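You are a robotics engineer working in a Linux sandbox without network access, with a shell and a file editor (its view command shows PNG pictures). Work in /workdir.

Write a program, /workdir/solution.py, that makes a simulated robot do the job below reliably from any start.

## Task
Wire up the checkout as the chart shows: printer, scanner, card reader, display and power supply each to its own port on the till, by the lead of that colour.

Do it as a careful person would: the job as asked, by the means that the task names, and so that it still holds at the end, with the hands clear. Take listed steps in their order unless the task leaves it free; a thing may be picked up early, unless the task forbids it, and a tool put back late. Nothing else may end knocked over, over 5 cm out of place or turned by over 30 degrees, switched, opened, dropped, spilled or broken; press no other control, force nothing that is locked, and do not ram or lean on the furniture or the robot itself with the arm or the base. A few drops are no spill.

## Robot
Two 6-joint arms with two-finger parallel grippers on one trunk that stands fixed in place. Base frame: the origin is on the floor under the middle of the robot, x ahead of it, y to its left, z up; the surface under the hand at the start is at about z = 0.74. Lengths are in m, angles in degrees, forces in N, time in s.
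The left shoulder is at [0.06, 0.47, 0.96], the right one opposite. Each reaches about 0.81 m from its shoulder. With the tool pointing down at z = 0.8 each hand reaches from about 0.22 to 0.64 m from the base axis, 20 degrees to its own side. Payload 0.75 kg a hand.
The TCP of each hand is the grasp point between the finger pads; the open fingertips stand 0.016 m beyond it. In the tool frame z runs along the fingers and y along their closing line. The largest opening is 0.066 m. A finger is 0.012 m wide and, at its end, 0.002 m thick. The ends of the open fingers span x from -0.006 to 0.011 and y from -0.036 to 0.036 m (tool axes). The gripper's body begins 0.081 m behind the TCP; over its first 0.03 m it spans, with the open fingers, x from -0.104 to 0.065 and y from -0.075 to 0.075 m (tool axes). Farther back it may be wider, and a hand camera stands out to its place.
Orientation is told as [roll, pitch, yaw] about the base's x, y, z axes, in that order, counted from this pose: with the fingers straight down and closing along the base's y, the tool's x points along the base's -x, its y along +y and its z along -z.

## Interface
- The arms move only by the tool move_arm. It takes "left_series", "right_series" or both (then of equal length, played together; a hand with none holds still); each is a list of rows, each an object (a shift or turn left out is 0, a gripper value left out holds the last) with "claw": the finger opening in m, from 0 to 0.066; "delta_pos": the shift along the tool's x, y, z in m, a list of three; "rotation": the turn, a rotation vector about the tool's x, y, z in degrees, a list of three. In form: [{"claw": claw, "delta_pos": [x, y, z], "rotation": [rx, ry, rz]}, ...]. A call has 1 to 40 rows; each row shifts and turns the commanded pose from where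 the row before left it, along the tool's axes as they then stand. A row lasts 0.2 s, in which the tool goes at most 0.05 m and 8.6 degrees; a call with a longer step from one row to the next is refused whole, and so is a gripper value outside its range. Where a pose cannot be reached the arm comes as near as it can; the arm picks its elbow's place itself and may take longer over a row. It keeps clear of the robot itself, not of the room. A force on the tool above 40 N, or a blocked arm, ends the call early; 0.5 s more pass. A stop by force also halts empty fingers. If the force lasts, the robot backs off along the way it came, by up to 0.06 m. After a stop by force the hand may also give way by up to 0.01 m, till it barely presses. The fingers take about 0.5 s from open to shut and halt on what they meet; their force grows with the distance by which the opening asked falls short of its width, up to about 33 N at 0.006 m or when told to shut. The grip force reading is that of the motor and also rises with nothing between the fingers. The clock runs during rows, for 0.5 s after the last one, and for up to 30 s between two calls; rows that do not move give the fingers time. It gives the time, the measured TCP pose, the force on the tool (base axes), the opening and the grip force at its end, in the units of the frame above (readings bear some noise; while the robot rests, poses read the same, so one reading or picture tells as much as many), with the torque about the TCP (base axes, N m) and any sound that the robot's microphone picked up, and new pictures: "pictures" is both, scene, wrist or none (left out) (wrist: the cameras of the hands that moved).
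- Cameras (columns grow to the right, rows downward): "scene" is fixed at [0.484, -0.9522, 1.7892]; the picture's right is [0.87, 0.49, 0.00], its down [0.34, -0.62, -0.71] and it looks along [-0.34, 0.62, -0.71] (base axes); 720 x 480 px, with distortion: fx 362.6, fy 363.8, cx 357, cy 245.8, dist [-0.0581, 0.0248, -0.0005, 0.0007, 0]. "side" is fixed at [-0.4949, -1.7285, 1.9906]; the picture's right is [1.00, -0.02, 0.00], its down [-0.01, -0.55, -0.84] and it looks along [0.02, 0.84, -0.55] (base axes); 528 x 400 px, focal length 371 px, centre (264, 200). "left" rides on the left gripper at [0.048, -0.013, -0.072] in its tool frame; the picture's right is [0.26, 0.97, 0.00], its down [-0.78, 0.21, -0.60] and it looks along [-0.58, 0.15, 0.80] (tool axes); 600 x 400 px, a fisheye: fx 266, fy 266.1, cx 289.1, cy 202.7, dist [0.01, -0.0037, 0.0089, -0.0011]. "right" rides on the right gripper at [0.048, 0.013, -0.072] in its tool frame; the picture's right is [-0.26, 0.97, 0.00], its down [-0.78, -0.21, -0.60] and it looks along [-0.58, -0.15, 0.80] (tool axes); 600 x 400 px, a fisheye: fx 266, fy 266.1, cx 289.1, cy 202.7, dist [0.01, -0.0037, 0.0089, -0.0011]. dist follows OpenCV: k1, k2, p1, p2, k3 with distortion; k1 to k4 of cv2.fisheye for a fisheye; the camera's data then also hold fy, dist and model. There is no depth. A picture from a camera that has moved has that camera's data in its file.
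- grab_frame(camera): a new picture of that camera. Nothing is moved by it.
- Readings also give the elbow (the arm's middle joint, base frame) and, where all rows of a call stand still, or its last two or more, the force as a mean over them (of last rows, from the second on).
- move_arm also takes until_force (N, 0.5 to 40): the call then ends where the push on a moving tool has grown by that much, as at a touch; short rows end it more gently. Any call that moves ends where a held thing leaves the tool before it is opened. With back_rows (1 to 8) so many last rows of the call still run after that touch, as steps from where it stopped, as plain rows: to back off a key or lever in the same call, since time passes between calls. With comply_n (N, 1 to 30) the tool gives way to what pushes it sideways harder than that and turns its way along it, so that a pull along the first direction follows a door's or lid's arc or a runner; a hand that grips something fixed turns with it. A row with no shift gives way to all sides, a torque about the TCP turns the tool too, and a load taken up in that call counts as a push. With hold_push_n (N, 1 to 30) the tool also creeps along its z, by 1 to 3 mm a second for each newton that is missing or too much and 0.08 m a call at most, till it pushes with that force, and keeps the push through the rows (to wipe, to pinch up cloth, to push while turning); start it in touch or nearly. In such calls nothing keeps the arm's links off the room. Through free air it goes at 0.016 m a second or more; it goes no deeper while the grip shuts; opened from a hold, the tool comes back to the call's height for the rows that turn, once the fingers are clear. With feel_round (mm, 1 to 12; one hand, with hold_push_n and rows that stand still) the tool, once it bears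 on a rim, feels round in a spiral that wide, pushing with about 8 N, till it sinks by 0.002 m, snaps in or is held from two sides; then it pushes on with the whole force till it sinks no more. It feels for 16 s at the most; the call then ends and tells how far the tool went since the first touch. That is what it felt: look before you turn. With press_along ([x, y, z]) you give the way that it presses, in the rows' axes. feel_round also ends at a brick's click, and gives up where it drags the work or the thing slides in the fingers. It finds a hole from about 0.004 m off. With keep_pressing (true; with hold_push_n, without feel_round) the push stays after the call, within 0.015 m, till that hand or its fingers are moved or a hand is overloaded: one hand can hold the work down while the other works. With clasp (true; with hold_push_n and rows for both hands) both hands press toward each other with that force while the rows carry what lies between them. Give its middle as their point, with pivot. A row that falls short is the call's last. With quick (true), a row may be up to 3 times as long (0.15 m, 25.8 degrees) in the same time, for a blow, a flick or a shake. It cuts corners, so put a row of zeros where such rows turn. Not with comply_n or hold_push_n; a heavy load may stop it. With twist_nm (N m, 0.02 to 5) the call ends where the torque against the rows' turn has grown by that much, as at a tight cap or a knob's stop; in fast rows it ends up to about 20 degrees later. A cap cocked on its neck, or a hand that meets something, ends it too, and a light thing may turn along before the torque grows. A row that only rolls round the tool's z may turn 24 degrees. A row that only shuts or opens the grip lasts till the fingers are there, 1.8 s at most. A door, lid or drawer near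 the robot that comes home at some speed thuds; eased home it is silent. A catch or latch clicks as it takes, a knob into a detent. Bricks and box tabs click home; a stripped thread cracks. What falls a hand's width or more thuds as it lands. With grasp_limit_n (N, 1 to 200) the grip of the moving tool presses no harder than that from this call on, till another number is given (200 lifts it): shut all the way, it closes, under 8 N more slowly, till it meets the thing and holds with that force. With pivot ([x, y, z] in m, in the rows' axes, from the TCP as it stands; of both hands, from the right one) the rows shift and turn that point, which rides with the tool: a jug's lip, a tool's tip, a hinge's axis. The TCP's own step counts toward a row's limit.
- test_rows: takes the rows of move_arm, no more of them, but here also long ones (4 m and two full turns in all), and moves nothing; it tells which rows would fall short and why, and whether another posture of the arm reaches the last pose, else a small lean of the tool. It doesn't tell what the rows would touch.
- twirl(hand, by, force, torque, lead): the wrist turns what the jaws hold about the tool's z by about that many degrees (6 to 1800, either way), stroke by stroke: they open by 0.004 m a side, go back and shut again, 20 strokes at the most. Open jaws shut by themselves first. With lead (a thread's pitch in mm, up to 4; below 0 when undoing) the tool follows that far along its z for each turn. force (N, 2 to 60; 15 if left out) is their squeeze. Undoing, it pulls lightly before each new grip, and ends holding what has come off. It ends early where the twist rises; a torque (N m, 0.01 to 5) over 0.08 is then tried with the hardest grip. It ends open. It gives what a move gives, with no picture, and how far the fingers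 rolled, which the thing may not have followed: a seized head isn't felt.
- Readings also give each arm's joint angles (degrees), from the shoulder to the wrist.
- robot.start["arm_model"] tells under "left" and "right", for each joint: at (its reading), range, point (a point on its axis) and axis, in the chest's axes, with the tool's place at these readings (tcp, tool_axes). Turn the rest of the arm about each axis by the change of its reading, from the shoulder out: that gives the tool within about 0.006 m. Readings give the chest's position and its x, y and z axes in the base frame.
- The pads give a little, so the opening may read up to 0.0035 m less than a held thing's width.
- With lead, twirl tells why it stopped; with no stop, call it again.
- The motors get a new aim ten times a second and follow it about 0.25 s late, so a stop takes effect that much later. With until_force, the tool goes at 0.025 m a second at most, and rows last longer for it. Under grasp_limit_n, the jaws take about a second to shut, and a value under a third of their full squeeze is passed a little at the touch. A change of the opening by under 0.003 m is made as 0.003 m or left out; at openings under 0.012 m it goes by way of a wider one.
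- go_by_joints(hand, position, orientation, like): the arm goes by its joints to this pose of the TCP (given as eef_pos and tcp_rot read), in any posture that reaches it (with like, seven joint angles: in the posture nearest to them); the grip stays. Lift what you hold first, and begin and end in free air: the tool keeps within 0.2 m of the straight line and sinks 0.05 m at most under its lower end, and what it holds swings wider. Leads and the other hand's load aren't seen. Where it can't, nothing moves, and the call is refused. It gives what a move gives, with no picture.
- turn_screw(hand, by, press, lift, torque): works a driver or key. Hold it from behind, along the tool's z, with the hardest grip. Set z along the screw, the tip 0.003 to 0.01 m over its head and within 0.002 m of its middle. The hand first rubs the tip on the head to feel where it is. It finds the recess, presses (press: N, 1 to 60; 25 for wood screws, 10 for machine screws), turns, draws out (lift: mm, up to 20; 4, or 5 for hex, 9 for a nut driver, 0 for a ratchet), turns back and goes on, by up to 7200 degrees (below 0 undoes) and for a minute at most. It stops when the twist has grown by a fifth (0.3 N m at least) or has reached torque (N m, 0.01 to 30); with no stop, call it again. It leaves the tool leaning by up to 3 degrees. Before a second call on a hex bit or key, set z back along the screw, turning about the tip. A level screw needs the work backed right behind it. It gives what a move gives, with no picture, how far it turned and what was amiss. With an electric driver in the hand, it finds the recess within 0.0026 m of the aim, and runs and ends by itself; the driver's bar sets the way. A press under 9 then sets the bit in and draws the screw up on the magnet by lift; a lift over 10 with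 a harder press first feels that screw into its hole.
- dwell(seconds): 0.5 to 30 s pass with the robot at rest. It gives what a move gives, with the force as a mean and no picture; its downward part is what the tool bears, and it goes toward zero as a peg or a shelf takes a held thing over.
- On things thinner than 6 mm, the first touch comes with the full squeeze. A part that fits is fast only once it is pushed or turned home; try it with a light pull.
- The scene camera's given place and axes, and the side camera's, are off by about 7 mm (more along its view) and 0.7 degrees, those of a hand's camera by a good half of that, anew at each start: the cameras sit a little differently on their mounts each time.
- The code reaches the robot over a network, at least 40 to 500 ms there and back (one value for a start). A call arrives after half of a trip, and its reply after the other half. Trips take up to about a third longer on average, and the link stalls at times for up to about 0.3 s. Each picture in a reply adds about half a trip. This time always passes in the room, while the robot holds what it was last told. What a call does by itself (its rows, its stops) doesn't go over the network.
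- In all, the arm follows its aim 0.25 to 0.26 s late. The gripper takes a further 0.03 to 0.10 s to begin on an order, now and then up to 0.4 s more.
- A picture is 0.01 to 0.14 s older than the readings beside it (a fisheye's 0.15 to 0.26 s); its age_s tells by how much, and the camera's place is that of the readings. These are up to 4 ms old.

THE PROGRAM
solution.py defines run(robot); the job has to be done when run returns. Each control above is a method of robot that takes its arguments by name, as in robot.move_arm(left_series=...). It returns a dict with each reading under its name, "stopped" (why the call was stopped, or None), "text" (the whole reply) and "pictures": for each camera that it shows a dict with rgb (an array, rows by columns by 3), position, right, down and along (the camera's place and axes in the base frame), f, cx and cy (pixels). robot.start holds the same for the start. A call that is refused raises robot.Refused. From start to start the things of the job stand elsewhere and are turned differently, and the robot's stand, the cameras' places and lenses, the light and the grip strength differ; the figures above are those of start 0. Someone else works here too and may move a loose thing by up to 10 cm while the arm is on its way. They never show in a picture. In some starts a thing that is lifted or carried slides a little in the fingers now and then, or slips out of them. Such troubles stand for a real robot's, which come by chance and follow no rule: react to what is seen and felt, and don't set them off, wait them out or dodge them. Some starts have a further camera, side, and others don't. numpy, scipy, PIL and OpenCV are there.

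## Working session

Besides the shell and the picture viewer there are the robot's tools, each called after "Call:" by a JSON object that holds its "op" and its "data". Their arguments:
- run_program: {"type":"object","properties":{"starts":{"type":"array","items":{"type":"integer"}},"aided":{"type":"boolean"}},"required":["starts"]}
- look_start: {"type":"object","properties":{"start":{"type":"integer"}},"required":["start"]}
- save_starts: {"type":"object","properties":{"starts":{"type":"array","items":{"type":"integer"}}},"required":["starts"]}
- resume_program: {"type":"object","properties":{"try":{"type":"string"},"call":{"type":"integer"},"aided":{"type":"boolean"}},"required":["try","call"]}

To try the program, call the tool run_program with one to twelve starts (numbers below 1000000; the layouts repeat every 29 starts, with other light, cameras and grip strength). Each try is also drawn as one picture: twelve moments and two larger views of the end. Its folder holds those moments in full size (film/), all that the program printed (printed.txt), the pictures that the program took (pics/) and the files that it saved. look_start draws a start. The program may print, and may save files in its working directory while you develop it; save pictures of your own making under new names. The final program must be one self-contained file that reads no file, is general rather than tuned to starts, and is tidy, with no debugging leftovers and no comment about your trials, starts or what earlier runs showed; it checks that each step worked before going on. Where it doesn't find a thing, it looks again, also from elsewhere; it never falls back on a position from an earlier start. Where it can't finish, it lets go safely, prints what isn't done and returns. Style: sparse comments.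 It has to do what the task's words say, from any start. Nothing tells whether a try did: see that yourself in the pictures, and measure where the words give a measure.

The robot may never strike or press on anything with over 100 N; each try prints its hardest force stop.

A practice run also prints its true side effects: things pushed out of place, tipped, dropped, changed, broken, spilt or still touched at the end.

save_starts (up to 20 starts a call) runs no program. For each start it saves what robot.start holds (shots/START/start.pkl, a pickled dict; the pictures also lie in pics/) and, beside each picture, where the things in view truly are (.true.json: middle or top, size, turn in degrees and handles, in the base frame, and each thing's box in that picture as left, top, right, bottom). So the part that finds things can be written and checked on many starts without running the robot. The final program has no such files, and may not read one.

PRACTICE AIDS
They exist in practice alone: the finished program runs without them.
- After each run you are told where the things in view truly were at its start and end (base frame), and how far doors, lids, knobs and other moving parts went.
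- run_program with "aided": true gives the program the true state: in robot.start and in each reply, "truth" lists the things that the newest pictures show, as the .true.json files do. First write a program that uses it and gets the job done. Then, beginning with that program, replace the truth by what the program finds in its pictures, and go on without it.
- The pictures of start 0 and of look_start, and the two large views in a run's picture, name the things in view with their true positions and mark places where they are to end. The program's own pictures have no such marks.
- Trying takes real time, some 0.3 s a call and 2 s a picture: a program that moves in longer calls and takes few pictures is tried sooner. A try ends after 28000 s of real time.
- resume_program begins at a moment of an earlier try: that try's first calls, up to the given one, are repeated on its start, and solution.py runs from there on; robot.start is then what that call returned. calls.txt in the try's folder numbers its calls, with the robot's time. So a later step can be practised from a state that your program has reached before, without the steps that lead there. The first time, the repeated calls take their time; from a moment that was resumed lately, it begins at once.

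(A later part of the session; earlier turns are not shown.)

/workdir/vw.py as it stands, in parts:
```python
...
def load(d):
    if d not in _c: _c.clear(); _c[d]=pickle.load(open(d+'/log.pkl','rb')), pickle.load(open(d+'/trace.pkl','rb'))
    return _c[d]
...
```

```bash
cd /workdir && cat src/e_job.py
```

```text
# ---- Plans ----

FINGERTIP = np.array([4.2, 0, 15.3]) * MM
PITCHES = (-25, -30, -35, -20, -15)
Hold = namedtuple('Hold', 'arm pitch lean turn')


def lying(shape, x, y, degrees):
    return frame(rot_z(degrees * DEG), (x, y, shape.half_height))


def seat(socket):
    return shift(0, SOCKET_Y[socket], SOCKET_Z)


def grasp_pose(shape, plug, hold):
    """The hand's pose with its fingertips beside the middle of a lying plug, just off the table."""
    tip = apply(plug, shape.centre)
    tip[2] = 2.1 * MM + 4.8 * MM * abs(np.sin(hold.pitch * DEG)) + (shape.half_width + 5 * MM) * abs(np.sin(hold.lean * DEG))
    return hand_pose(tip, hold.pitch, heading(plug) + hold.turn, hold.lean) @ shift(*-FINGERTIP)


def held_pose(shape, hold):
    """Where the plug sits in the hand once the pads have squared it."""
    plug = lying(shape, 0, 0, 0)
    return inv(grasp_pose(shape, plug, hold._replace(lean=0))) @ plug


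def ease_of_grasp(shape, plug, hold):
    grasp = grasp_pose(shape, plug, hold)
    if clearance(grasp, 2 * shape.half_width + 8 * MM) < 2 * MM:
        return -1
    return hold.arm.ease(grasp, shift(z=0.06) @ grasp)


def ease_of_insertion(shape, socket, hold):
    home = seat(socket) @ inv(held_pose(shape, hold))
    return hold.arm.ease(home, shift(-0.04) @ home)


def merit(hold, ease):
    return np.sqrt(ease) - abs(hold.lean) / 40 - abs(hold.pitch + 25) / 60 - abs(hold.turn) / 900 if ease > 0 else -np.inf


def best_hold(shape, plug, takers, leans=(0, 10, -10, 20, -20)):
    """Among the holds that suit the socket (with their ease there), the best one for this plug, and its merit."""
    rated = [(merit(hold, min(ease, ease_of_grasp(shape, plug, hold))), hold)
             for upright, ease in takers for hold in (upright._replace(lean=lean) for lean in leans)]
    return max(rated, key=lambda pair: pair[0], default=(-np.inf, None))


def plan_relay(shape, plug, arms, takers, taken, anchor):
    """A hold for the plug and a bare spot to lay it on, from which it can be taken to its socket."""
    holds = [Hold(*choice) for choice in product(arms, (-25, -35, -12, 0), (0, 10, -10, 20, -20), (0, 180))]
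    givers = [(hold, ease) for hold in holds for ease in [ease_of_grasp(shape, plug, hold)] if ease > 0]
    givers = sorted(givers, key=lambda pair: -merit(*pair))[:16]
    footprint = lattice(np.arange(-42, 13, 3), np.arange(-18, 19, 3), [0]) * MM
    middle = inv(arms[0].row)[1, 3]
    spots = []
    for x, y, degrees in lattice(np.arange(-0.17, -0.05, 0.02), middle + np.arange(-0.16, 0.17, 0.02), np.arange(-90, 91, 30)):
        spot = lying(shape, x, y, degrees)
        if anchor is None or np.hypot(x, y - anchor) < 0.3:
            cost = 4 * taken(apply(spot, footprint)).mean() + 3 * abs(x + 0.11) + abs(wrap(degrees - heading(plug))) / 600
            spots.append((cost, spot))
    best = -np.inf, None, None
    for cost, spot in sorted(spots, key=lambda pair: pair[0]):
        if 2 - cost < best[0]:
            break
        taking = best_hold(shape, spot, takers, (0,))[0] - cost
        for hold, ease in givers:
            if taking + merit(hold, ease) > best[0]:
                score = taking + merit(hold, min(ease, ease_of_grasp(shape, spot, hold._replace(lean=0))))
                best = max(best, (score, hold, spot), key=lambda choice: choice[0])
    return best[1:]


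# ---- The job ----

ORDER = [6, 2, 0, 9, 5, 8, 4, 7, 3, 1]
LOOKOUTS = (0.5, 0.3, 0.1, -0.1, -0.28, -0.45)
OFFSETS = [(0, 0), (0, 0), (1.2, 0), (-1.2, 0), (0, 1.2), (0, -1.2)]


def tip_of(arm):
    return arm.held @ shift(arm.shape.nose)


class Job:
    def __init__(self, robot):
        self.sounds = []
        self.arms = [Arm(robot, 'left', 1, self.sounds), Arm(robot, 'right', -1, self.sounds)]
        self.sightings, self.seated, self.last_seen, self.at_work = [], set(), {}, set()

    # -- Getting ready --

    def in_base(self, arm, x, y, z, pitch=0):
        """A pose given in the base frame, with y toward the arm's own side."""
        return inv(arm.row) @ hand_pose((x, y * arm.side, z), pitch)

    def park(self, arm):
        if arm in self.at_work:
            arm.travel(self.in_base(arm, 0.3, 0.4, 0.98))
            self.at_work.remove(arm)

    def call_up(self, arm):
        for other in self.arms:
            if other is not arm:
                self.park(other)
        self.at_work.add(arm)

    def measure_mount(self, arm):
        for y in (0.3, 0.2, 0.4):
            arm.move(self.in_base(arm, 0.33, y, 0.96, 10), claw=0.066)
            wide = arm.look()
            arm.grip(0.02)
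            mount, quality = fit_mount([wide, arm.look()], arm.mount)
            TRACE.append(('mount', arm.name, quality))
            if quality > 0.4:
                arm.mount = mount
                return arm.grip(0.066)
        raise Trouble(f'the {arm.name} camera does not show the fingers clearly')

    def sight(self, view, camera):
        """Adds a picture of the row to the calibration."""
        camera, information, met, sought = track_row(view, camera, np.array([10.0] * 3 + [2] * 3), (5, 3, 3, 2))
        TRACE.append(('sight', view.arm.name, met, sought))
        if met < max(0.75 * sought, 30):
            return False
        view.camera = camera
        doubt = np.linalg.inv(information + 1e-3 * np.eye(6)) + np.diag([0.3] * 3 + [0.06] * 3) ** 2
        self.sightings.append((view, np.linalg.cholesky(np.linalg.inv(doubt)).T))
        TRACE.append(('misfit', calibrate(self.arms, self.sightings)))
        return True

    def survey(self, arm):
        self.call_up(arm)
        for x, y in ((0.37, 0.06), (0.33, 0.0), (0.33, 0.14), (0.3, 0.07)):
            arm.move(self.in_base(arm, x, y, 0.92, -45))
            view = arm.look()
            camera = lock_row(view)
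            if camera is not None and self.sight(view, camera):
                break
        else:
            raise Trouble('the till is not in sight')
        for y, z, pitch, yaw in ((0.15, 0.18, -45, 0), (0.27, 0.18, -45, 0), (0.2, 0.19, 0, 0), (0.15, 0.16, -25, -60),
                                 (0.03, 0.16, -25, 45)):
            pose = hand_pose((-0.14, y * arm.side, z), pitch, yaw * arm.side)
            if arm.ease(pose) > 0:
                arm.move(pose)
                view = arm.look()
                self.sight(view, search_row(view, view.camera, (9, 12, 9)))

    def prepare(self):
        for arm in self.arms:
            arm.jump(self.in_base(arm, 0.33, 0.3, 0.98))
        for arm in self.arms:
            self.measure_mount(arm)
        for arm in self.arms:
            self.survey(arm)
        TRACE.append(('cal', self.arms[0].row, [(a.zeros, a.flange, a.mount) for a in self.arms]))

    # -- Looking for plugs --

    def solids(self):
        """The devices and the seated plugs, which hide the table."""
        boxes = [box_planes((x + 0.06, y, 0), (0.06, half, height)) for x, y, half, height in DEVICES]
        return boxes + [box_planes((-0.02, SOCKET_Y[k], SOCKET_Z), (0.024, 0.014, 0.01)) for k in self.seated]

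    def look_down(self, y, x=-0.17):
        """A picture of the table around y, by the arm that is at work if it gets there easily."""
        pose = hand_pose((x, y, 0.2))
        arm = max(self.arms, key=lambda arm: min(arm.margins(pose)[0], 0.8) + 0.5 * (arm in self.at_work))
        self.call_up(arm)
        arm.travel(pose, claw=0.066)
        return note('down', arm.look(), y)

    def find(self, shape):
        """Yields the loose plugs of each picture, beginning where the lead was last seen."""
        known = self.last_seen.get(shape.colour, [])
        for y in known + sorted(LOOKOUTS, key=lambda y: abs(y - known[0]) if known else 0):
            plugs = spot_plugs(self.look_down(y), shape, self.solids())
            if plugs:
                yield plugs

    def sweep(self):
        for y in LOOKOUTS[::-1]:
            view = self.look_down(y)
            for colour, shape in PLUGS.items():
                for plug, _ in spot_plugs(view, shape, self.solids()):
                    self.last_seen[colour] = [plug[1, 3]]

    def look_closely(self, arm, shape, plug):
        view = note('close', arm.look(), shape.colour, plug)
        like = likeness(view, shape.colour)
        _, pose = search_plug(view, like, shape, inv(view.camera) @ plug, lattice(*[np.arange(-5, 5.1)] * 2, [0]) * MM,
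                              [(0, 0, 0, 0, 0, a * DEG) for a in range(-9, 10, 3)])
        pose, met, sought = track_plug(view, like, shape, pose, np.array([3, 3, 1.5, 2, 2, 4]))
        TRACE.append(('closely', view.camera @ pose, met, sought))
        if met < 0.4 * sought:
            raise Trouble(f'the {shape.colour} plug does not show between the fingers')
        return view.camera @ pose

    def look_in_hand(self, arm, search):
        """Measures how the plug sits in the fingers. Gives the picture, and whether the plug showed."""
        view = arm.look()
        like, pose = likeness(view, arm.shape.colour), inv(arm.mount) @ arm.held
        if search:
            _, pose = search_plug(view, like, arm.shape, pose, lattice(np.arange(-5, 5.1), [0], np.arange(-4, 4.1)) * MM,
                                  [(0, 0, 0, 0, a * DEG, 0) for a in range(-12, 13, 3)])
        pose, met, sought = track_plug(view, like, arm.shape, pose, np.array([3, 0.5, 2, 1.5, 4, 1.5]))
        if met > 0.6 * sought:
            arm.held = arm.mount @ pose
        note('hand', view, arm.shape.colour, arm.mount @ pose, met, sought)
        return view, met > 0.6 * sought

    def align(self, arm, view, span=None):
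        """Corrects the arm's readings by the sockets in this picture."""
        plugs = [(arm.shape, inv(arm.mount) @ arm.held)]
        plugs += [(PLUGS[SOCKET_LEAD[k]], inv(view.camera) @ seat(k)) for k in self.seated]

        def hidden(points):
            return np.any([blocked(shape.whole, inv(pose)[:3, 3], points @ pose[:3, :3]) for shape, pose in plugs], 0)

        camera = search_row(view, view.camera, span) if span else view.camera
        camera, _, met, sought = track_row(view, camera, np.array([1.5] * 3 + [0.3] * 3), (4, 3, 2), hidden)
        TRACE.append(('align', untwist(inv(view.camera @ inv(arm.mount) @ arm.held) @ camera @ inv(arm.mount) @ arm.held) / UNIT, met, sought))
        if met > 0.65 * sought:
            arm.trim = arm.trim @ arm.mount @ inv(view.camera) @ camera @ inv(arm.mount)

    # -- Handling plugs --

    def pick(self, shape, plug, hold):
        arm, width = hold.arm, 2 * shape.half_width
        self.call_up(arm)

        def above(height, *openings):
            pose = shift(z=height) @ grasp_pose(shape, plug, hold)
            return pose, next((o for o in openings if clearance(pose, o) > 4 * MM), width + 8 * MM)

        pose, claw = above(0.06, 0.066, 0.045)
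        arm.travel(pose, claw=claw)
        near = [other for other, _ in spot_plugs(note('hover', arm.look(), shape.colour, plug), shape, self.solids())
                if np.linalg.norm((other - plug)[:2, 3]) < 0.02 and abs(wrap(heading(other) - heading(plug))) < 25]
        if not near:
            raise Trouble(f'the {shape.colour} plug is not where it was seen')
        plug = near[0]
        pose, claw = above(0.025, width + 0.022)
        arm.move(pose, claw=claw)
        plug = self.look_closely(arm, shape, plug)
        pose, claw = above(0, width + 0.012)
        if claw < arm.opening - 3 * MM:
            arm.grip(claw)
        arm.move(pose, 0.008)
        TRACE.append(('grasp', untwist(inv(plug @ inv(held_pose(shape, hold))) @ arm.pose()) / UNIT))
        arm.grip(0)
        arm.shape, arm.held = shape, held_pose(shape, hold)
        self.check_grip(arm)
        arm.move(shift(z=0.06) @ pose, 0.015)
        self.check_grip(arm)

    def check_grip(self, arm):
        TRACE.append(('opening', arm.opening, 2 * arm.shape.half_width))
        if not -2.5 * MM < arm.opening - 2 * arm.shape.half_width < 1 * MM:
            raise Trouble(f'the fingers do not hold the {arm.shape.colour} plug by its sides')

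    def let_go(self, arm):
        arm.grip(arm.opening + 0.01)
        arm.shape, arm.trim = None, np.eye(4)
        pose = arm.pose()
        arm.move(shift(*-0.015 * pose[:3, 2]) @ shift(z=0.045) @ pose, 0.015)

    def lay_down(self, arm, pose):
        self.last_seen[arm.shape.colour].insert(0, pose[1, 3])
        arm.travel(shift(z=0.06) @ pose, 0.025)
        arm.move(shift(z=1 * MM) @ pose, 0.012)
        self.let_go(arm)

    def aim(self, arm, socket, x, y=0, z=0):
        """The hand's pose with the plug's tip at x, y, z (mm) from the middle of the socket's mouth."""
        return shift(x * MM, y * MM, z * MM) @ seat(socket) @ inv(tip_of(arm))

    def offset(self, arm, socket):
        return (inv(seat(socket)) @ arm.pose() @ tip_of(arm))[:3, 3] / MM

    def approach(self, arm, socket, y, z):
        arm.move(self.aim(arm, socket, -22, y, z), 0.006)
        way = arm.joints_for(self.aim(arm, socket, 0)) - arm.joints_for(self.aim(arm, socket, -10))
        arm.lead = arm.sag(arm.q)[1] * np.clip(way / (0.2 * DEG), -1, 1)
        for x in (-18, -15, -12, -9, -6, -3):
            arm.advance(self.aim(arm, socket, x, y, z), tip_of(arm))
            arm.learn(self.aim(arm, socket, x, y, z), 0.5 * (x > -18))
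            step('a', arm, self.offset(arm, socket))
            if x == -9:
                self.align(arm, self.look_in_hand(arm, False)[0])

    def enter(self, arm, socket, y, z):
        """Leads the tip into the mouth with a light push. Tells whether it went in."""
        for x in (-1, 0.5, 2, 3.5, 5, 6, 7, 8):
            arm.advance(self.aim(arm, socket, x, y, z), tip_of(arm))
            depth = self.offset(arm, socket)[0]
            arm.learn(self.aim(arm, socket, depth, y, z), 0.7)
            step('e', arm, self.offset(arm, socket))
            if depth > 2.5:
                return True
        return np.hypot(*self.offset(arm, socket)[1:] - [y, z]) < 2

    def press(self, arm, socket, y, z):
        """Pushes ever harder, rocking the plug where it sticks. Tells whether it snapped home."""
        depth, force, side, rocks = self.offset(arm, socket)[0], 2, np.zeros(2), 0
        first = depth
        del self.sounds[:]
        while rocks < 12:
            rock = [(0, 0), (2, 0), (-2, 0), (0, 1.5), (0, -1.5), (4, 0), (-4, 0)][rocks % 7]
            pose = self.aim(arm, socket, depth + 0.5, y, z) @ tip_of(arm) @ twist(np.r_[0, 0, 0, 0, rock] * DEG) @ inv(tip_of(arm))
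            used = arm.advance(pose, tip_of(arm), np.r_[force, side])
            before, (depth, *off) = depth, self.offset(arm, socket)
            step('p', arm, self.offset(arm, socket), used, rock, list(self.sounds))
            if 'snap' in self.sounds:
                return True
            if np.hypot(*off) > 4 or force > 9 and depth < 2.2 and depth < first + 1:
                break
            if force > 5:
                side = np.clip(side - 0.6 * (off - np.array([y, z])), -4, 4)
            if force < 30 and np.linalg.norm(arm.force) < 32:
                force += 2 if depth < before + 0.8 else 1
            else:
                rocks += 1
        return False

    def withdraw(self, arm, socket):
        arm.lead = -arm.lead
        for force in range(0, 30, 3):
            depth = self.offset(arm, socket)[0]
            if depth < -0.5:
                return
            arm.advance(self.aim(arm, socket, depth - 2), tip_of(arm), (-force, 0, 0))
            step('w', arm, self.offset(arm, socket))
        raise Trouble(f'the {arm.shape.colour} plug sticks in its socket')

    def insert(self, arm, socket):
        arm.travel(self.aim(arm, socket, -70, 0, 25), 0.025)
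        for y, z in OFFSETS:
            arm.move(self.aim(arm, socket, -70, 0, 10), 0.02)
            self.check_grip(arm)
            if not self.look_in_hand(arm, True)[1]:
                raise Trouble(f'the {arm.shape.colour} plug does not show in the fingers')
            arm.move(self.aim(arm, socket, -28), 0.015)
            self.align(arm, note('row', arm.look()), (6, 6, 6))
            self.approach(arm, socket, y, z)
            if self.enter(arm, socket, y, z) and self.press(arm, socket, y, z):
                self.seated.add(socket)
                arm.advance(self.aim(arm, socket, self.offset(arm, socket)[0]), tip_of(arm))
                return self.let_go(arm)
            self.withdraw(arm, socket)
        raise Trouble(f'the {arm.shape.colour} plug does not go in')

    def recover(self, arm):
        """Lays down what the hand holds and brings it into free air."""
        if arm.shape is not None:
            pose, (pitch, yaw, _) = arm.pose(), hand_angles(arm.pose())
            if pose[2, 3] > 0.03 and arm.opening > 5 * MM:
                spot = hand_pose((np.clip(pose[0, 3], -0.2, -0.1), pose[1, 3], 0.022), pitch, yaw)
                arm.move(shift(spot[0, 3] - pose[0, 3]) @ pose, 0.015)
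                arm.move(spot, 0.012)
            self.last_seen[arm.shape.colour].insert(0, arm.pose()[1, 3])
            self.let_go(arm)
        pose = arm.pose()
        pose[2, 3] = max(pose[2, 3], 0.14)
        arm.travel(pose)
        arm.jump(pose)

    def work_on(self, socket):
        """Takes one plug a step further: into the socket, or to where the arm that reaches the socket can take it."""
        shape = PLUGS[SOCKET_LEAD[socket]]
        holds = [Hold(arm, pitch, 0, 0) for arm in self.arms for pitch in PITCHES]
        takers = [(hold, ease) for hold in holds for ease in [ease_of_insertion(shape, socket, hold)] if ease > 0]
        anchor = next((SOCKET_Y[k] for k in self.seated if SOCKET_LEAD[k] == shape.colour), None)
        for plugs in self.find(shape):
            self.last_seen[shape.colour] = [plug[1, 3] for plug, _ in plugs][::-1]
            rating, hold, plug = max(((*best_hold(shape, plug, takers), plug) for plug, _ in plugs), key=lambda way: way[0])
            if rating > -np.inf:
                TRACE.append(('plan', socket, hold[1:], hold.arm.name, rating, plug))
                self.pick(shape, plug, hold)
                return self.insert(hold.arm, socket)
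            taken = clutter(self.look_down(inv(self.arms[0].row)[1, 3]), self.solids())
            for plug, _ in sorted(plugs, key=lambda found: found[0][0, 3]):
                hold, spot = plan_relay(shape, plug, self.arms, takers, taken, anchor)
                if hold:
                    TRACE.append(('relay', socket, hold[1:], hold.arm.name, plug, spot))
                    self.pick(shape, plug, hold)
                    return self.lay_down(hold.arm, grasp_pose(shape, spot, hold._replace(lean=0)))
        raise Trouble(f'no loose {shape.colour} plug is in reach')

    def wire(self):
        self.sweep()
        for socket in ORDER:
            for _ in range(4):
                try:
                    self.work_on(socket)
                except Trouble as trouble:
                    TRACE.append(('trouble', socket, str(trouble)))
                    for arm in self.at_work:
                        self.recover(arm)
                if socket in self.seated:
                    break


def run(robot):
    job = Job(robot)
    job.prepare()
    job.wire()
    for y in (0.25, 0, -0.28):
        job.look_down(y, -0.12)
    for arm in job.arms:
        job.park(arm)
    print('seated', len(job.seated))
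```

```bash
cd /workdir && cat rec.py aid.py vw.py tr.py hv.py; cat x3.py xlib.py
```

```text
import pickle as _pk
TRACE = []
LOG = []
class Rec:
    def __init__(s,r): s.r=r; s.start=r.start; s.Refused=r.Refused; s.log=LOG; LOG.append(('start',{},r.start))
    def __getattr__(s,n):
        def f(**k):
            o=getattr(s.r,n)(**k); s.log.append((n,k,o)); return o
        return f
def note(tag, view, *more):
    view.truth = LOG[-1][2].get('truth', [])
    TRACE.append(('view', tag, view.arm.name, len(LOG) - 1, view.camera, view.opening, *more)); return view
def step(tag, arm, *more):
    TRACE.append(('step', tag, len(LOG) - 1, arm.force, *more))
_run=run
def run(robot):
    r=Rec(robot)
    try: _run(r)
    finally:
        _pk.dump(r.log,open('log.pkl','wb')); _pk.dump(globals().get('TRACE'),open('trace.pkl','wb'))


def spot_plugs(view, shape, solids):
    out = []
    for t in view.truth:
        if t['name'] == shape.colour + ' plug':
            p = inv(view.arm.row) @ frame(rot_z((t['yaw'] + 90) * DEG), t['centre']) @ shift(t['size'][2] / 2 - shape.nose)
            if p[2, 3] < 0.025 and abs(p[1, 3] - view.camera[1, 3]) < 0.2: out.append((p, 1))
    return out
from core import *
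import pickle,sys
from mont import mont
class FA: pass
_c={}
def load(d):
    if d not in _c: _c.clear(); _c[d]=pickle.load(open(d+'/log.pkl','rb')), pickle.load(open(d+'/trace.pkl','rb'))
    return _c[d]
def views(d,tags=None):
    L,T=load(d); cal=[t for t in T if t[0]=='cal'][0]; seated=set(); k=None
    for t in T:
        if t[0]=='plan': k=t[1]
        if t[0]=='step' and t[1]=='p' and 'snap' in t[7]: seated=seated|{k}
        if t[0]!='view' or (tags and t[1] not in tags): continue
        _,tag,name,i,cam,op,*more=t
        a=FA(); a.mount=cal[2][name=='right'][2]; a.q=a.reading=None; a.opening=op; a.pose=lambda:np.eye(4); a.row=cal[1]; a.name=name
        v=View(L[i][2]['pictures'][name],a); v.raw=L[i][2]['pictures'][name]['rgb']; v.camera=cam; v.tag=tag; v.more=more; v.i=i; v.k=k; v.seated=seated; v.truth=L[i][2].get('truth',[]); v.d=d
        yield v
def truth(v,c):
    out=[]
    for t in v.truth:
        if t['name']==c+' plug':
            p=inv(v.arm.row)@frame(rot_z((t['yaw']+90)*DEG)@rot_y((90-t['tilt'])*DEG),t['centre'])@shift(t['size'][2]/2-PLUGS[c].nose); out.append(p)
    return out
def full(v,marks=(),scale=1):
    im=(255*(v.raw[...,::-1]/255)**.7).astype(np.uint8).copy()
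    for sh,p,col in marks:
        T=inv(v.camera)@p; E=sh.outline(inv(T)[:3,3])
        for u in v.pixels(apply(T,E.at[E.clear])): cv2.circle(im,tuple(u.round().astype(int).tolist()),0,col,-1)
    im=cv2.resize(im[::-1,::-1],None,fx=scale,fy=scale,interpolation=cv2.INTER_AREA); cv2.putText(im,f'{v.d[-2:]} #{v.i} {v.tag} {v.arm.name[0]}',(3,14),0,.5,(0,255,255)); return im
def crop(v,sh,T,size=55,px=330,dots=True,img=None,text=''):
    c=v.pixels(apply(T,[-.008,0,0])); s=px/2/size
    A=np.array([[-s,0,px/2+s*c[0]],[0,-s,px/2+s*c[1]]]); im=cv2.warpAffine((v.raw if img is None else img).astype(np.float32),A,(px,px),flags=cv2.INTER_CUBIC).clip(0,255)
    im=(255*(im/255)**0.6).astype(np.uint8)[...,::-1].copy()
    if dots:
        E=sh.outline(inv(T)[:3,3])
        for u in v.pixels(apply(T,E.at[E.clear])): cv2.circle(im,tuple((A@np.r_[u,1]).round().astype(int).tolist()),1,(0,255,0),-1)
    cv2.putText(im,f'{v.d[-2:]} #{v.i} {v.tag} {text}',(3,14),0,.5,(0,255,255)); return im
if __name__=='__main__':
    d,a,b,tags,cols=sys.argv[1:6]; sc=float(sys.argv[6]) if len(sys.argv)>6 else 1
    mont([full(v,scale=sc) for v in views(d,tags.split(',') if tags!='-' else None) if int(a)<=v.i<=int(b)],'v/a.png',int(cols))
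from core import *
import pickle,sys
np.set_printoptions(precision=1,suppress=True,linewidth=250)
def load(d): return pickle.load(open(d+'/log.pkl','rb')), pickle.load(open(d+'/trace.pkl','rb'))
def P(p): return f'({p[0,3]*1000:.0f},{p[1,3]*1000:.0f},{heading(p):.0f})'
if __name__=='__main__':
  show=sys.argv[1]
  for d in sys.argv[2:]:
    L,T=load(d); line=''; i=0; print('=====',d,[t for t in T if t[0]=='cal'][0][1][:3,3]*1000)
    for t in T:
        if t[0]=='view': i=t[3]
        if t[0]=='step': i=t[2]
        if t[0] in('plan','relay'):
            print(line); line=f'#{i} {t[0]} {t[1]} {t[3][0]}{t[2]} '+(f'{t[4]:.2f} {P(t[5])} ' if t[0]=='plan' else f'{P(t[4])}->{P(t[5])} ')
        if t[0]=='closely': line+=f'c{t[2]}/{t[3]} '
        if t[0]=='grasp' and 'g' in show: line+=f'g{t[1][:3]} '
        if t[0]=='opening' and ('o' in show or abs(t[1]-t[2]+.001)>.0007): line+=f'o{(t[1]-t[2])*1000:.1f} '
        if t[0]=='align' and 'h' in show: line+=f'A{t[1][:3]}{t[2]}/{t[3]} '
        if t[0]=='view' and t[1]=='hand' and 'h' in show: line+=f'H{t[8]}/{t[9]} '
        if t[0]=='trouble': line+=f'\n   #{i} TROUBLE {t[1]} {t[2][:70]} '
        if t[0]=='info': line+=f' {t[1:]} '
        if t[0]=='step' and t[1] in show:
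            e=t[4]; line+=f'{t[1]}{e[0]:.1f},{e[1]:.1f},{e[2]:.1f}'+(f'({t[5][0]:.0f},{t[5][1]:.0f},{t[5][2]:.0f}|{np.linalg.norm(t[3]):.0f})'+('!' if 'snap' in t[7] else '') if t[1]=='p' else '')+' '
        elif t[0]=='step' and t[1]=='p' and 'snap' in t[7]: line+=f'snap {t[4][0]:.1f}@{t[5][0]:.0f} '
        elif t[0]=='step' and t[1]=='w' and not line.endswith('W '): line+=f'#{i} stuck{t[4]} W '
    print(line)
from vw import *
ims=[]
for spec in sys.argv[1:]:
  d,a,b=spec.split(':')
  for v in views(d,['hand']):
    if int(a)<=v.i<=int(b):
        c,H,m,n=v.more[:4]; sh=PLUGS[c]; T=inv(v.arm.mount)@H
        tr=max(truth(v,c),key=lambda p:p[2,3]); est=v.camera@T
        im=crop(v,sh,T,70,360,text=f'{m}/{n}')
        cv2.putText(im,f'p {np.arcsin(est[2,0])/DEG:.1f} true {np.arcsin(tr[2,0])/DEG:.0f} y {heading(est):.1f} true {heading(tr):.0f}',(3,350),0,.5,(0,255,255)); ims.append(im)
mont(ims,'v/a.png',5)
def run(robot):
    job = Job(robot); job.prepare()
    L, R = job.arms
    TRACE.append(('cal', L.row, [(a.zeros, a.flange, a.mount) for a in job.arms]))
    for colour, arm, k in (('red', L, 1), ('blue', R, 7), ('yellow', L, 5), ('black', L, 6), ('black', R, 6), ('grey', R, 3)):
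        shape = PLUGS[colour]
        arm.trim = np.eye(4)
        seat = shift(0, SOCKET_Y[k], SOCKET_Z)
        if not arm.reaches(seat @ shift(-0.0175, 0, 0.014) @ TILT): continue
        arm.move(job.in_base(arm, 0.33, {'red': .35, 'blue': .1, 'grey': .3}.get(colour, .12), 1.0), claw=0.066); arm.look()
        for plug in truth_plugs(arm.reply, arm.row, colour):
            if not arm.reaches(grasp_pose(plug)) or plug[0, 3] > -0.02: continue
            def shot(tag, v, *more):
                TRACE.append(('shot', colour, tag, arm.name, len(robot.log) - 1, v.camera, H, arm.pose(), arm.opening, k, *more))
            def note(tag):
                TRACE.append(('note', colour, tag, off(), arm.force, len(robot.log) - 1))
            try:
                arm.move(shift(z=0.16) @ grasp_pose(plug), shift(z=0.06) @ grasp_pose(plug), claw=0.066)
                plug, v = refine(arm, shape, plug, 15, 12)
                arm.move(shift(z=0.025) @ grasp_pose(plug), claw=0.04)
                plug, v = refine(arm, shape, plug, 4, 3)
                G = grasp_pose(plug)
                arm.move(G, step=0.008)
                H = inv(arm.pose()) @ plug; H = frame(inv(TILT)[:3, :3], H[:3, 3] * [1, 0, 1])
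                arm.grip(0)
                arm.move(shift(z=0.05) @ G, step=0.02)
                H, v, m, n = in_hand(arm, shape, H); shot('lift', v, m, n)
                S = lambda x, y=0, z=0: shift(x * MM - shape.nose, y * MM, z * MM) @ seat @ inv(H)
                tip = lambda: H @ shift(shape.nose)
                off = lambda: untwist(inv(seat) @ arm.pose() @ tip()) / UNIT
                arm.move(shift(z=0.08) @ G, shift(-0.04, 0, 0.05) @ S(-20), S(-40), S(-28))
                trim(arm, arm.look(), shape, H, (6, 6, 6))
                arm.lead = None
                for y, z in ((0, 0), (0, 1), (0, -1), (1, 0), (0, 0)):
                    arm.move(S(-22, y, z), step=0.006)
                    if arm.lead is None or not arm.lead.any(): arm.lead = arm.sag(arm.q)[1] * np.clip((arm.joints_for(S(0)) - arm.joints_for(S(-10))) / (0.2 * DEG), -1, 1)
                    for x in (-18, -15, -12, -9, -6, -3):
                        arm.advance(S(x, y, z), tip()); arm.learn(S(x, y, z), 0.5 * (x > -18)); note(f'a{x}')
                        if x == -9:
                            H1, v, m, n = in_hand(arm, shape, H, False)
                            if colour != 'black' and m > 0.6 * n: H = H1
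                            shot('gap', v, m, n, *trim(arm, v, shape, H))
                    arm.advance(S(0, y, z), tip()); note('a0')
                    for force in (2, 4, 6, 9, 12, 15, 18, 21, 24, 27, 30):
                        e = off()
                        if np.hypot(e[1], e[2]) > 3 or np.linalg.norm(arm.force) > 33: break
                        arm.advance(S(e[0] + 0.5, y, z), tip(), force); note(f'f{force}')
                    arm.advance(S(off()[0], y, z), tip(), 0); note('relax')
                    shot('end', arm.look())
                    if off()[0] > 3:
                        lead = arm.lead; arm.lead = -lead
                        for force in (3, 6, 9, 12, 15, 18, 22, 26):
                            arm.advance(S(off()[0] - 0.5), tip(), -force); note(f'p{force}')
                            if off()[0] < 0 or np.linalg.norm(arm.force) > 33: break
                        arm.lead = lead
                        if off()[0] > 0: break
            except Trouble as e:
                TRACE.append(('trouble', colour, str(e)))
            arm.lead = np.zeros(6)
            if off()[0] < 0: arm.move(shift(-0.06, 0, 0) @ arm.pose(), shift(z=0.08) @ G, shift(z=0.002) @ G)
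            arm.grip(0.03); shot('open', arm.look())
            arm.move(shift(-0.01, 0, 0.04) @ arm.pose()); shot('after', arm.look())
            arm.move(shift(-0.03, 0, 0.08) @ arm.pose())
            job.park(arm)
            break


TRACE = []
TILT = frame(rot_y(-25 * DEG) @ DOWN)
def truth_plugs(reply, row, colour):
    out = []
    for t in reply.get('truth', []):
        if t['name'] == colour + ' plug':
            p = inv(row) @ frame(rot_z((t['yaw'] + 90) * DEG), t['centre']) @ shift(t['size'][2] / 2 - PLUGS[colour].nose)
            p[2, 3] = PLUGS[colour].half_height
            out.append(p)
    return out
def flat(p, shape):
    return frame(rot_z(np.arctan2(p[1, 0], p[0, 0])), p[:3, 3])
def grasp_pose(plug):
    G = plug @ shift(-0.0175) @ TILT
    G[2, 3] = 0.0198
    return G
def refine(arm, shape, plug, span, turn):
    v = arm.look(); like = likeness(v, shape.colour)
    sc, T = search_plug(v, like, shape, inv(v.camera) @ plug, lattice(np.arange(-span, span + .1), np.arange(-span, span + .1), [0]) * MM, [[0, 0, 0, 0, 0, a * DEG] for a in range(-turn, turn + 1, 3)])
    T, m, n = track_plug(v, like, shape, T, np.array([3, 3, 1., 1, 1, 4]))
    return flat(v.camera @ T, shape), v
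def in_hand(arm, shape, H, search=True):
    v = arm.look(); like = likeness(v, shape.colour); T = inv(arm.mount) @ H
    if search: sc, T = search_plug(v, like, shape, T, lattice(np.arange(-3, 3.1), [0], np.arange(-2, 2.1)) * MM, [[0, 0, 0, 0, a * DEG, 0] for a in range(-6, 7, 3)])
    T, m, n = track_plug(v, like, shape, T, np.array([3, .5, 2., 1.5, 4, 1.5]))
    return arm.mount @ T, v, m, n
def trim(arm, v, shape, H, span=None):
    P = inv(H) @ arm.mount
    cam, info, met, sought = track_row(v, search_row(v, v.camera, span) if span else v.camera, np.array([1.5] * 3 + [0.3] * 3), (4, 3, 2), lambda p: blocked(shape.whole, P[:3, 3], p @ P[:3, :3].T))
    d = untwist(inv(v.camera @ inv(arm.mount) @ H) @ cam @ inv(arm.mount) @ H) / UNIT
    if met > 0.7 * sought: arm.trim = arm.trim @ arm.mount @ inv(v.camera) @ cam @ inv(arm.mount); v.camera = cam
    return d, met, sought
```

View /workdir/start0/pics/000_scene.png

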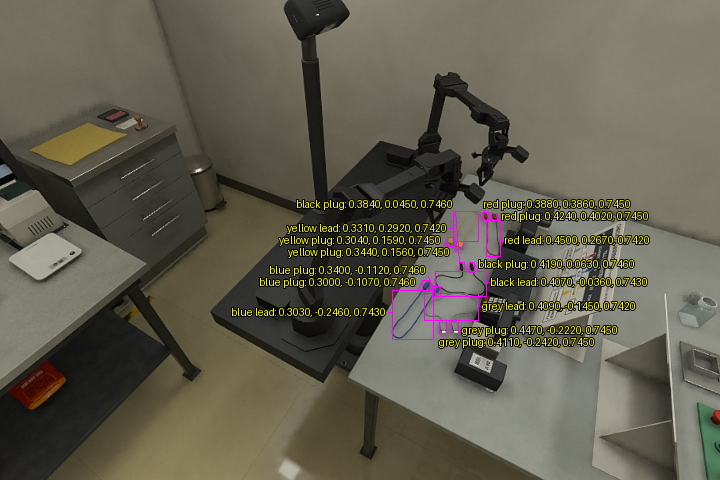

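```bash
cd /workdir && cat lay.py mont.py lk.py; ls runs/012_start29 runs/012_start29/film v; cat shots/0/pics/000_scene.true.json | python -c "
import json,sys
d=json.load(sys.stdin)
for t in (d if isinstance(d,list) else d.get('things',d)): print(t)"
```

```text
from core import *
import pickle,json,glob
from mont import mont
np.set_printoptions(precision=0,suppress=True,linewidth=200)
def things(s):
    out={}
    for f in glob.glob(f'shots/{s}/pics/*.true.json'):
        for t in json.load(open(f))['things']: out[(t['name'],tuple(t['centre']))]=t
    return list(out.values())
if __name__=='__main__':
  for st in (29,41):
    T=pickle.load(open(f'runs/011_start{st}/trace.pkl','rb')); print(st,[t for t in T if t[0]=='cal'][0][1][:3,3]*1000)
  for s in range(29):
    T=things(s); ch=[t for t in T if 'chart' in t['name']]
    print(s,[np.array(c['centre'][:2])*1000 for c in ch],' '.join(f"{t['name'][:3]}({t['centre'][0]*1000:.0f},{t['centre'][1]*1000:.0f},{(t['yaw']+270)%360-180:.0f})" for t in sorted(T,key=lambda t:t['name']) if 'plug' in t['name']))
import sys, cv2, numpy as np
def mont(files, out, cols=2, scale=1.0, crop=None, label=True):
    ims=[]
    for f in files:
        im=cv2.imread(f) if isinstance(f,str) else f
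        if crop: im=im[crop[1]:crop[3],crop[0]:crop[2]]
        im=cv2.resize(im,None,fx=scale,fy=scale,interpolation=cv2.INTER_CUBIC if scale>1 else cv2.INTER_AREA)
        if label and isinstance(f,str): cv2.putText(im,'/'.join(f.split('/')[-3:]),(3,12),0,0.4,(0,255,255),1)
        ims.append(im)
    h=max(i.shape[0] for i in ims); w=max(i.shape[1] for i in ims)
    rows=(len(ims)+cols-1)//cols
    M=np.zeros((rows*h,cols*w,3),np.uint8)
    for k,i in enumerate(ims): M[k//cols*h:k//cols*h+i.shape[0],k%cols*w:k%cols*w+i.shape[1]]=i
    cv2.imwrite(out,M)
if __name__=='__main__':
    mont(sys.argv[4:],sys.argv[1],int(sys.argv[2]),float(sys.argv[3]))
from vw import *
ims=[]
for d,ids in (('runs/012_start29',(119,134,266,172)),('runs/012_start41',(145,263,405,542))):
  for v in views(d,['down']):
    if v.i in ids:
        job=Job.__new__(Job); job.seated=v.seated
        pts,rgb,seen=from_above(v,v.rgb,0.005,job.solids())
        f=lambda a:np.ascontiguousarray(np.rot90(a,1)[:,::-1][60:])
        row=[f(((255*(rgb/255)**.7)*(0.5+0.5*seen[...,None])).astype(np.uint8)[...,::-1])]
        for c in ('grey','black'):
            l=from_above(v,likeness(v,c),0.005,[])[1]; row.append(f(cv2.cvtColor((np.clip(l*seen,0,1)*255).astype(np.uint8),8)))
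        ims+=row
mont(ims,'v/a.png',6)
runs/012_start29:
calls.txt
film
film.png
log.pkl
pics
printed.txt
solution.py
trace.pkl

runs/012_start29/film:
00_0s.png
01_37s.png
02_87s.png
03_128s.png
04_180s.png
05_283s.png
06_390s.png
07_602s.png
08_704s.png
09_822s.png
10_1013s.png
11_1141s.png

v:
a.png
b.png
{'name': 'grey lead', 'centre': [0.409, -0.145, 0.742], 'corners': [[0.401, -0.222, 0.745], [0.49, -0.105, 0.742], [0.428, -0.075, 0.742], [0.335, -0.209, 0.742]], 'top_z': 0.745, 'box': [424, 293, 478, 320]}
{'name': 'grey plug', 'centre': [0.411, -0.242, 0.745], 'size': [0.017, 0.01, 0.049], 'yaw': -151.0, 'tilt': 90, 'foot_top_z': [0.74, 0.75], 'box': [439, 320, 446, 333]}
{'name': 'grey plug', 'centre': [0.447, -0.222, 0.745], 'size': [0.017, 0.01, 0.049], 'yaw': -151.0, 'tilt': 90, 'foot_top_z': [0.74, 0.75], 'box': [451, 320, 458, 333]}
{'name': 'red lead', 'centre': [0.45, 0.267, 0.742], 'corners': [[0.462, 0.171, 0.742], [0.493, 0.18, 0.742], [0.433, 0.382, 0.745], [0.397, 0.365, 0.745]], 'top_z': 0.745, 'box': [486, 220, 500, 256]}
{'name': 'red plug', 'centre': [0.388, 0.386, 0.745], 'size': [0.017, 0.01, 0.049], 'yaw': 25.0, 'tilt': 90, 'foot_top_z': [0.74, 0.75], 'box': [483, 212, 488, 220]}
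{'name': 'red plug', 'centre': [0.424, 0.402, 0.745], 'size': [0.017, 0.01, 0.049], 'yaw': 25.0, 'tilt': 90, 'foot_top_z': [0.74, 0.75], 'box': [491, 213, 497, 220]}
{'name': 'blue lead', 'centre': [0.303, -0.246, 0.743], 'corners': [[0.302, -0.346, 0.742], [0.337, -0.136, 0.746], [0.297, -0.132, 0.746], [0.276, -0.341, 0.742]], 'top_z': 0.746, 'box': [392, 290, 433, 339]}
{'name': 'blue plug', 'centre': [0.3, -0.107, 0.746], 'size': [0.015, 0.013, 0.053], 'yaw': -7.0, 'tilt': 90, 'foot_top_z': [0.74, 0.753], 'box': [422, 280, 430, 291]}
{'name': 'blue plug', 'centre': [0.34, -0.112, 0.746], 'size': [0.015, 0.013, 0.053], 'yaw': -7.0, 'tilt': 90, 'foot_top_z': [0.74, 0.753], 'box': [432, 286, 440, 296]}
{'name': 'yellow lead', 'centre': [0.331, 0.292, 0.742], 'corners': [[0.345, 0.179, 0.745], [0.355, 0.385, 0.742], [0.322, 0.39, 0.742], [0.305, 0.181, 0.745]], 'top_z': 0.745, 'box': [453, 211, 478, 241]}
{'name': 'yellow plug', 'centre': [0.304, 0.159, 0.745], 'size': [0.021, 0.011, 0.049], 'yaw': 177.0, 'tilt': 90, 'foot_top_z': [0.74, 0.751], 'box': [447, 237, 454, 246]}
{'name': 'yellow plug', 'centre': [0.344, 0.156, 0.745], 'size': [0.021, 0.011, 0.049], 'yaw': 177.0, 'tilt': 90, 'foot_top_z': [0.74, 0.751], 'box': [456, 241, 463, 249]}
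{'name': 'black lead', 'centre': [0.407, -0.036, 0.743], 'corners': [[0.373, -0.092, 0.742], [0.493, -0.031, 0.742], [0.43, 0.043, 0.746], [0.318, -0.051, 0.742]], 'top_z': 0.746, 'box': [435, 271, 486, 296]}
{'name': 'black plug', 'centre': [0.384, 0.045, 0.746], 'size': [0.012, 0.012, 0.05], 'yaw': 28.0, 'tilt': 90, 'foot_top_z': [0.74, 0.752], 'box': [459, 262, 464, 271]}
{'name': 'black plug', 'centre': [0.419, 0.063, 0.746], 'size': [0.012, 0.012, 0.05], 'yaw': 28.0, 'tilt': 90, 'foot_top_z': [0.74, 0.752], 'box': [469, 262, 474, 272]}
```

```bash
cd /workdir && python tr.py x runs/012_start29 runs/012_start41 | cut -c1-330
```

```text
===== runs/012_start29 [498.   35.9 738. ]

#52 plan 6 r(-25, 0, 0) 0.97 (-121,21,119) c39/44 
   #64 TROUBLE 6 the black plug does not show in the fingers 
#72 plan 6 r(-25, 0, 0) 1.00 (-83,-88,4) c35/44 snap 9.6@21 
#119 relay 2 r(-25, 0, 0) (-76,-292,-60)->(-110,59,30) c45/55 
#134 plan 2 l(-25, 0, 0) 1.00 (-132,33,-107) c30/56 
   #145 TROUBLE 2 the grey plug does not show in the fingers 
#153 plan 2 l(-20, 0, 0) 0.87 (-101,87,-65) c26/56 
   #164 TROUBLE 2 the grey plug does not show in the fingers 
#172 plan 2 l(-20, 0, 0) 0.86 (-97,84,-62) c31/56 
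   #183 TROUBLE 2 the grey plug does not show in the fingers 
#191 plan 0 l(-15, 0, 0) 0.83 (-95,86,-60) c24/58 
   #202 TROUBLE 0 the grey plug does not show in the fingers 
#210 plan 0 l(-15, 0, 0) 0.83 (-134,348,82) c32/58 snap 7.8@13 
#248 plan 9 r(-25, 0, 0) 0.39 (-83,43,104) c21/44 
   #253 TROUBLE 9 stopped in row 7 (right hand): the force on the tool passed its limit  
#266 plan 9 r(-15, 0, 0) 0.78 (-113,-8,94) c15/47 
   #270 TROUBLE 9 the black plug does not show between the fingers 
#274 plan 9 r(-15, 0, 0) 0.78 (-113,-8,94) c19/47 o3.6 
   #278 TROUBLE 9 the fingers do not hold the black plug by its sides 
#287 plan 9 r(-15, 0, 0) 0.78 (-114,-8,92) c19/46 o3.6 
   #291 TROUBLE 9 the fingers do not hold the black plug by its sides 
#301 plan 5 l(-30, 0, 0) 0.84 (-196,105,-92) c53/53 #357 stuck[ 1.5 -1.3  0.2] W 
   #452 TROUBLE 5 the yellow plug does not go in 
#460 plan 5 r(-25, 0, 0) 0.98 (-82,-28,-1) c38/54 snap 7.7@28 
#513 plan 8 r(-30, 0, 0) 0.64 (-124,117,47) c51/54 snap 8.2@21 
#557 plan 4 r(-35, 0, 0) 0.48 (-195,-130,84) c48/51 snap 10.9@18 
#602 plan 7 r(-25, 0, 0) 1.00 (-128,-154,-23) c44/54 
   #613 TROUBLE 7 the blue plug does not show in the fingers 
#621 plan 7 r(-25, 0, 0) 1.00 (-80,-192,-36) c53/53 snap 18.4@30 
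#675 plan 3 l(-25, 0, 0) 1.00 (-112,364,111) c56/56 snap 8.2@20 
#721 plan 1 l(-25, 0, 0) 1.00 (-82,360,98) c56/56 
   #725 TROUBLE 1 stopped in row 6 (left hand): the held thing left the tool; the comman 
#735 plan 1 l(-25, 0, 0) 1.00 (-87,355,90) c56/56 snap 14.6@31 
===== runs/012_start41 [444.2  -8.4 738.7]

#52 plan 6 r(-25, 0, 0) 1.00 (-112,58,75) c44/44 
   #64 TROUBLE 6 the black plug does not show in the fingers 
#72 plan 6 r(-25, 0, 0) 1.00 (-73,48,74) c44/44 
   #83 TROUBLE 6 the black plug does not show in the fingers 
#91 plan 6 r(-20, 0, 0) 0.89 (-98,-32,40) c45/45 
   #102 TROUBLE 6 the black plug does not show in the fingers 
#110 plan 6 r(-20, 0, 0) 0.91 (-92,-37,37) c45/45 
   #121 TROUBLE 6 the black plug does not show in the fingers 
#131 relay 2 r(-25, 0, 0) (-82,-428,-93)->(-110,-111,-90) c39/53 
#145 plan 2 l(-25, 0, 0) 1.00 (-141,-106,-113) c41/54 
   #181 TROUBLE 2 stopped in row 2 (left hand): the arm was blocked; the commanded pose  
#190 plan 2 l(-25, 0, 0) 1.00 (-87,71,-15) c38/55 snap 7.9@26 
   #259 TROUBLE 0 no loose grey plug is in reach 
   #282 TROUBLE 0 no loose grey plug is in reach 
   #306 TROUBLE 0 no loose grey plug is in reach 
   #330 TROUBLE 0 no loose grey plug is in reach 
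#335 plan 9 r(-15, 0, 0) 0.53 (-124,1,65) c37/47 o-11.7 
   #339 TROUBLE 9 the fingers do not hold the black plug by its sides 
#348 plan 9 r(-15, 0, 0) 0.53 (-124,2,62) c32/47 o-11.7 
   #352 TROUBLE 9 the fingers do not hold the black plug by its sides 
#361 plan 9 r(-15, 0, 0) 0.53 (-123,3,61) c32/47 o-11.7 
   #365 TROUBLE 9 the fingers do not hold the black plug by its sides 
#374 plan 9 r(-15, 0, 0) 0.53 (-124,4,60) c32/47 
   #378 TROUBLE 9 stopped in row 1 (right hand): the force on the tool passed its limit  
#386 plan 5 l(-35, -10, 0) 0.43 (-187,70,-84) c56/56 
   #397 TROUBLE 5 the yellow plug does not show in the fingers 
#405 plan 5 r(-25, 0, 0) 0.99 (-85,-40,25) c11/58 
   #410 TROUBLE 5 the yellow plug does not show between the fingers 
#414 plan 5 r(-25, 0, 0) 0.99 (-85,-40,25) c10/56 
   #418 TROUBLE 5 the yellow plug does not show between the fingers 
#422 plan 5 r(-25, 0, 0) 0.99 (-85,-40,25) c12/57 
   #426 TROUBLE 5 the yellow plug does not show between the fingers 
#430 plan 8 r(-15, 0, 0) 0.78 (-85,-40,25) c12/58 
   #434 TROUBLE 8 the yellow plug does not show between the fingers 
#438 plan 8 r(-15, 0, 0) 0.78 (-85,-40,25) c16/58 
   #442 TROUBLE 8 the yellow plug does not show between the fingers 
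#446 plan 8 r(-15, 0, 0) 0.78 (-85,-40,25) c21/57 
   #450 TROUBLE 8 the yellow plug does not show between the fingers 
#454 plan 8 r(-15, 0, 0) 0.78 (-85,-40,25) c19/59 
   #458 TROUBLE 8 the yellow plug does not show between the fingers 
#462 plan 4 r(-25, 0, 0) 1.00 (-197,-131,120) c53/54 snap 12.0@19 
#508 plan 7 r(-25, 0, 0) 1.00 (-119,-57,124) c39/53 o-0.2 o-0.2 
   #512 TROUBLE 7 stopped in row 9 (right hand): the force on the tool passed its limit  
#523 plan 7 r(-25, 0, 0) 1.00 (-124,-25,119) c44/54 
   #534 TROUBLE 7 the blue plug does not show in the fingers 
#542 plan 7 r(-25, -10, 0) 0.73 (-88,-157,24) c40/53 
   #583 TROUBLE 7 stopped in row 2 (right hand): the arm was blocked; the commanded pose 
```

```bash
cd /workdir && python hv.py runs/012_start29:50:100 runs/012_start41:50:125 runs/012_start29:140:165
```

```text
(no output)
```

View /workdir/v/a.png

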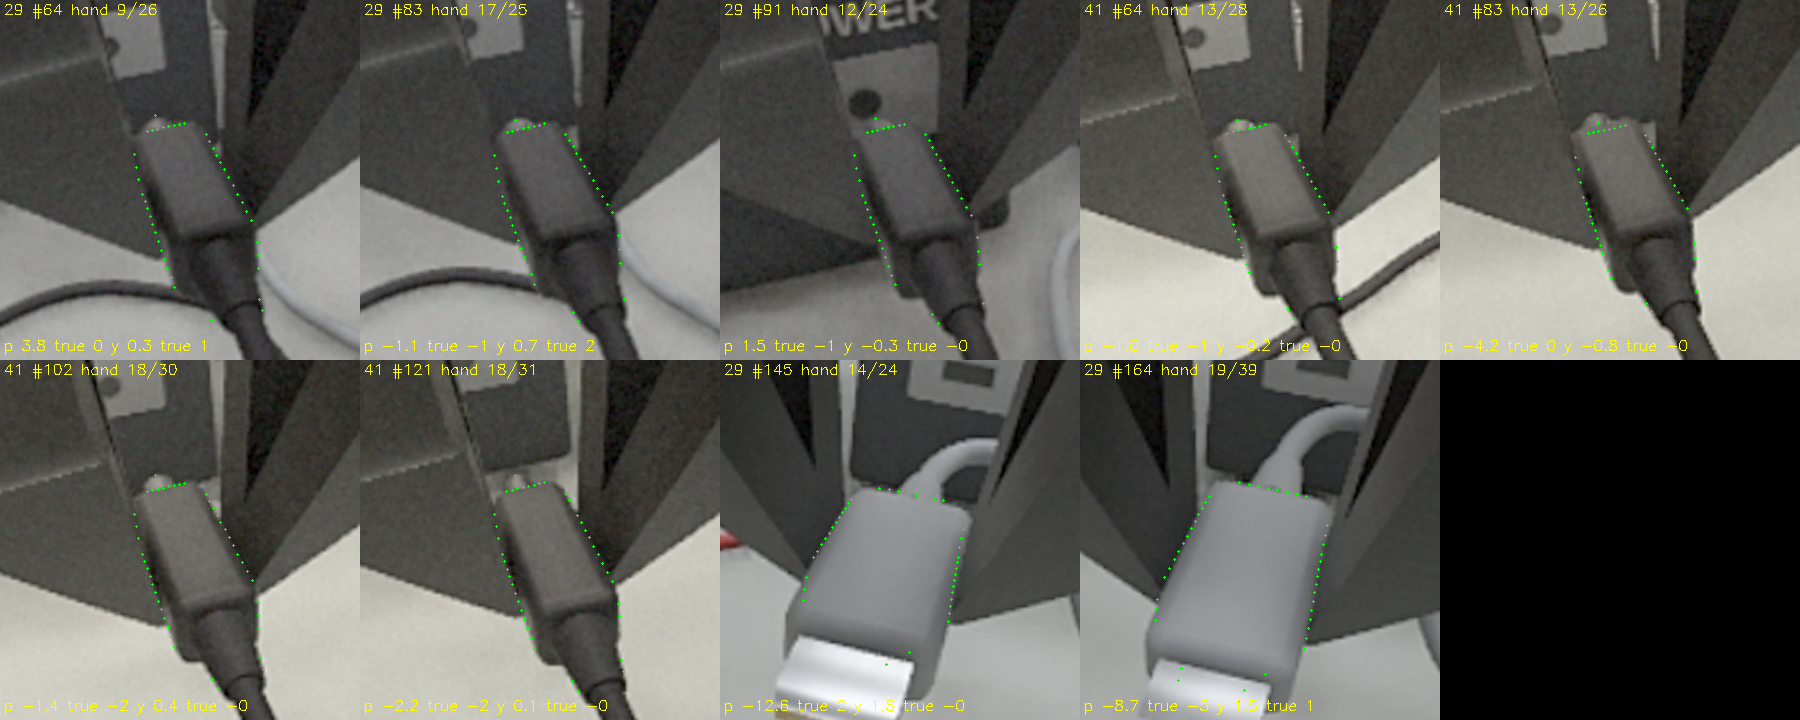

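```bash
cd /workdir && python lk.py && python -c "
import cv2; print(cv2.imread('v/a.png').shape)"; python -c "import mujoco" 2>&1 | tail -1
```

```text
(880, 1680, 3)
```

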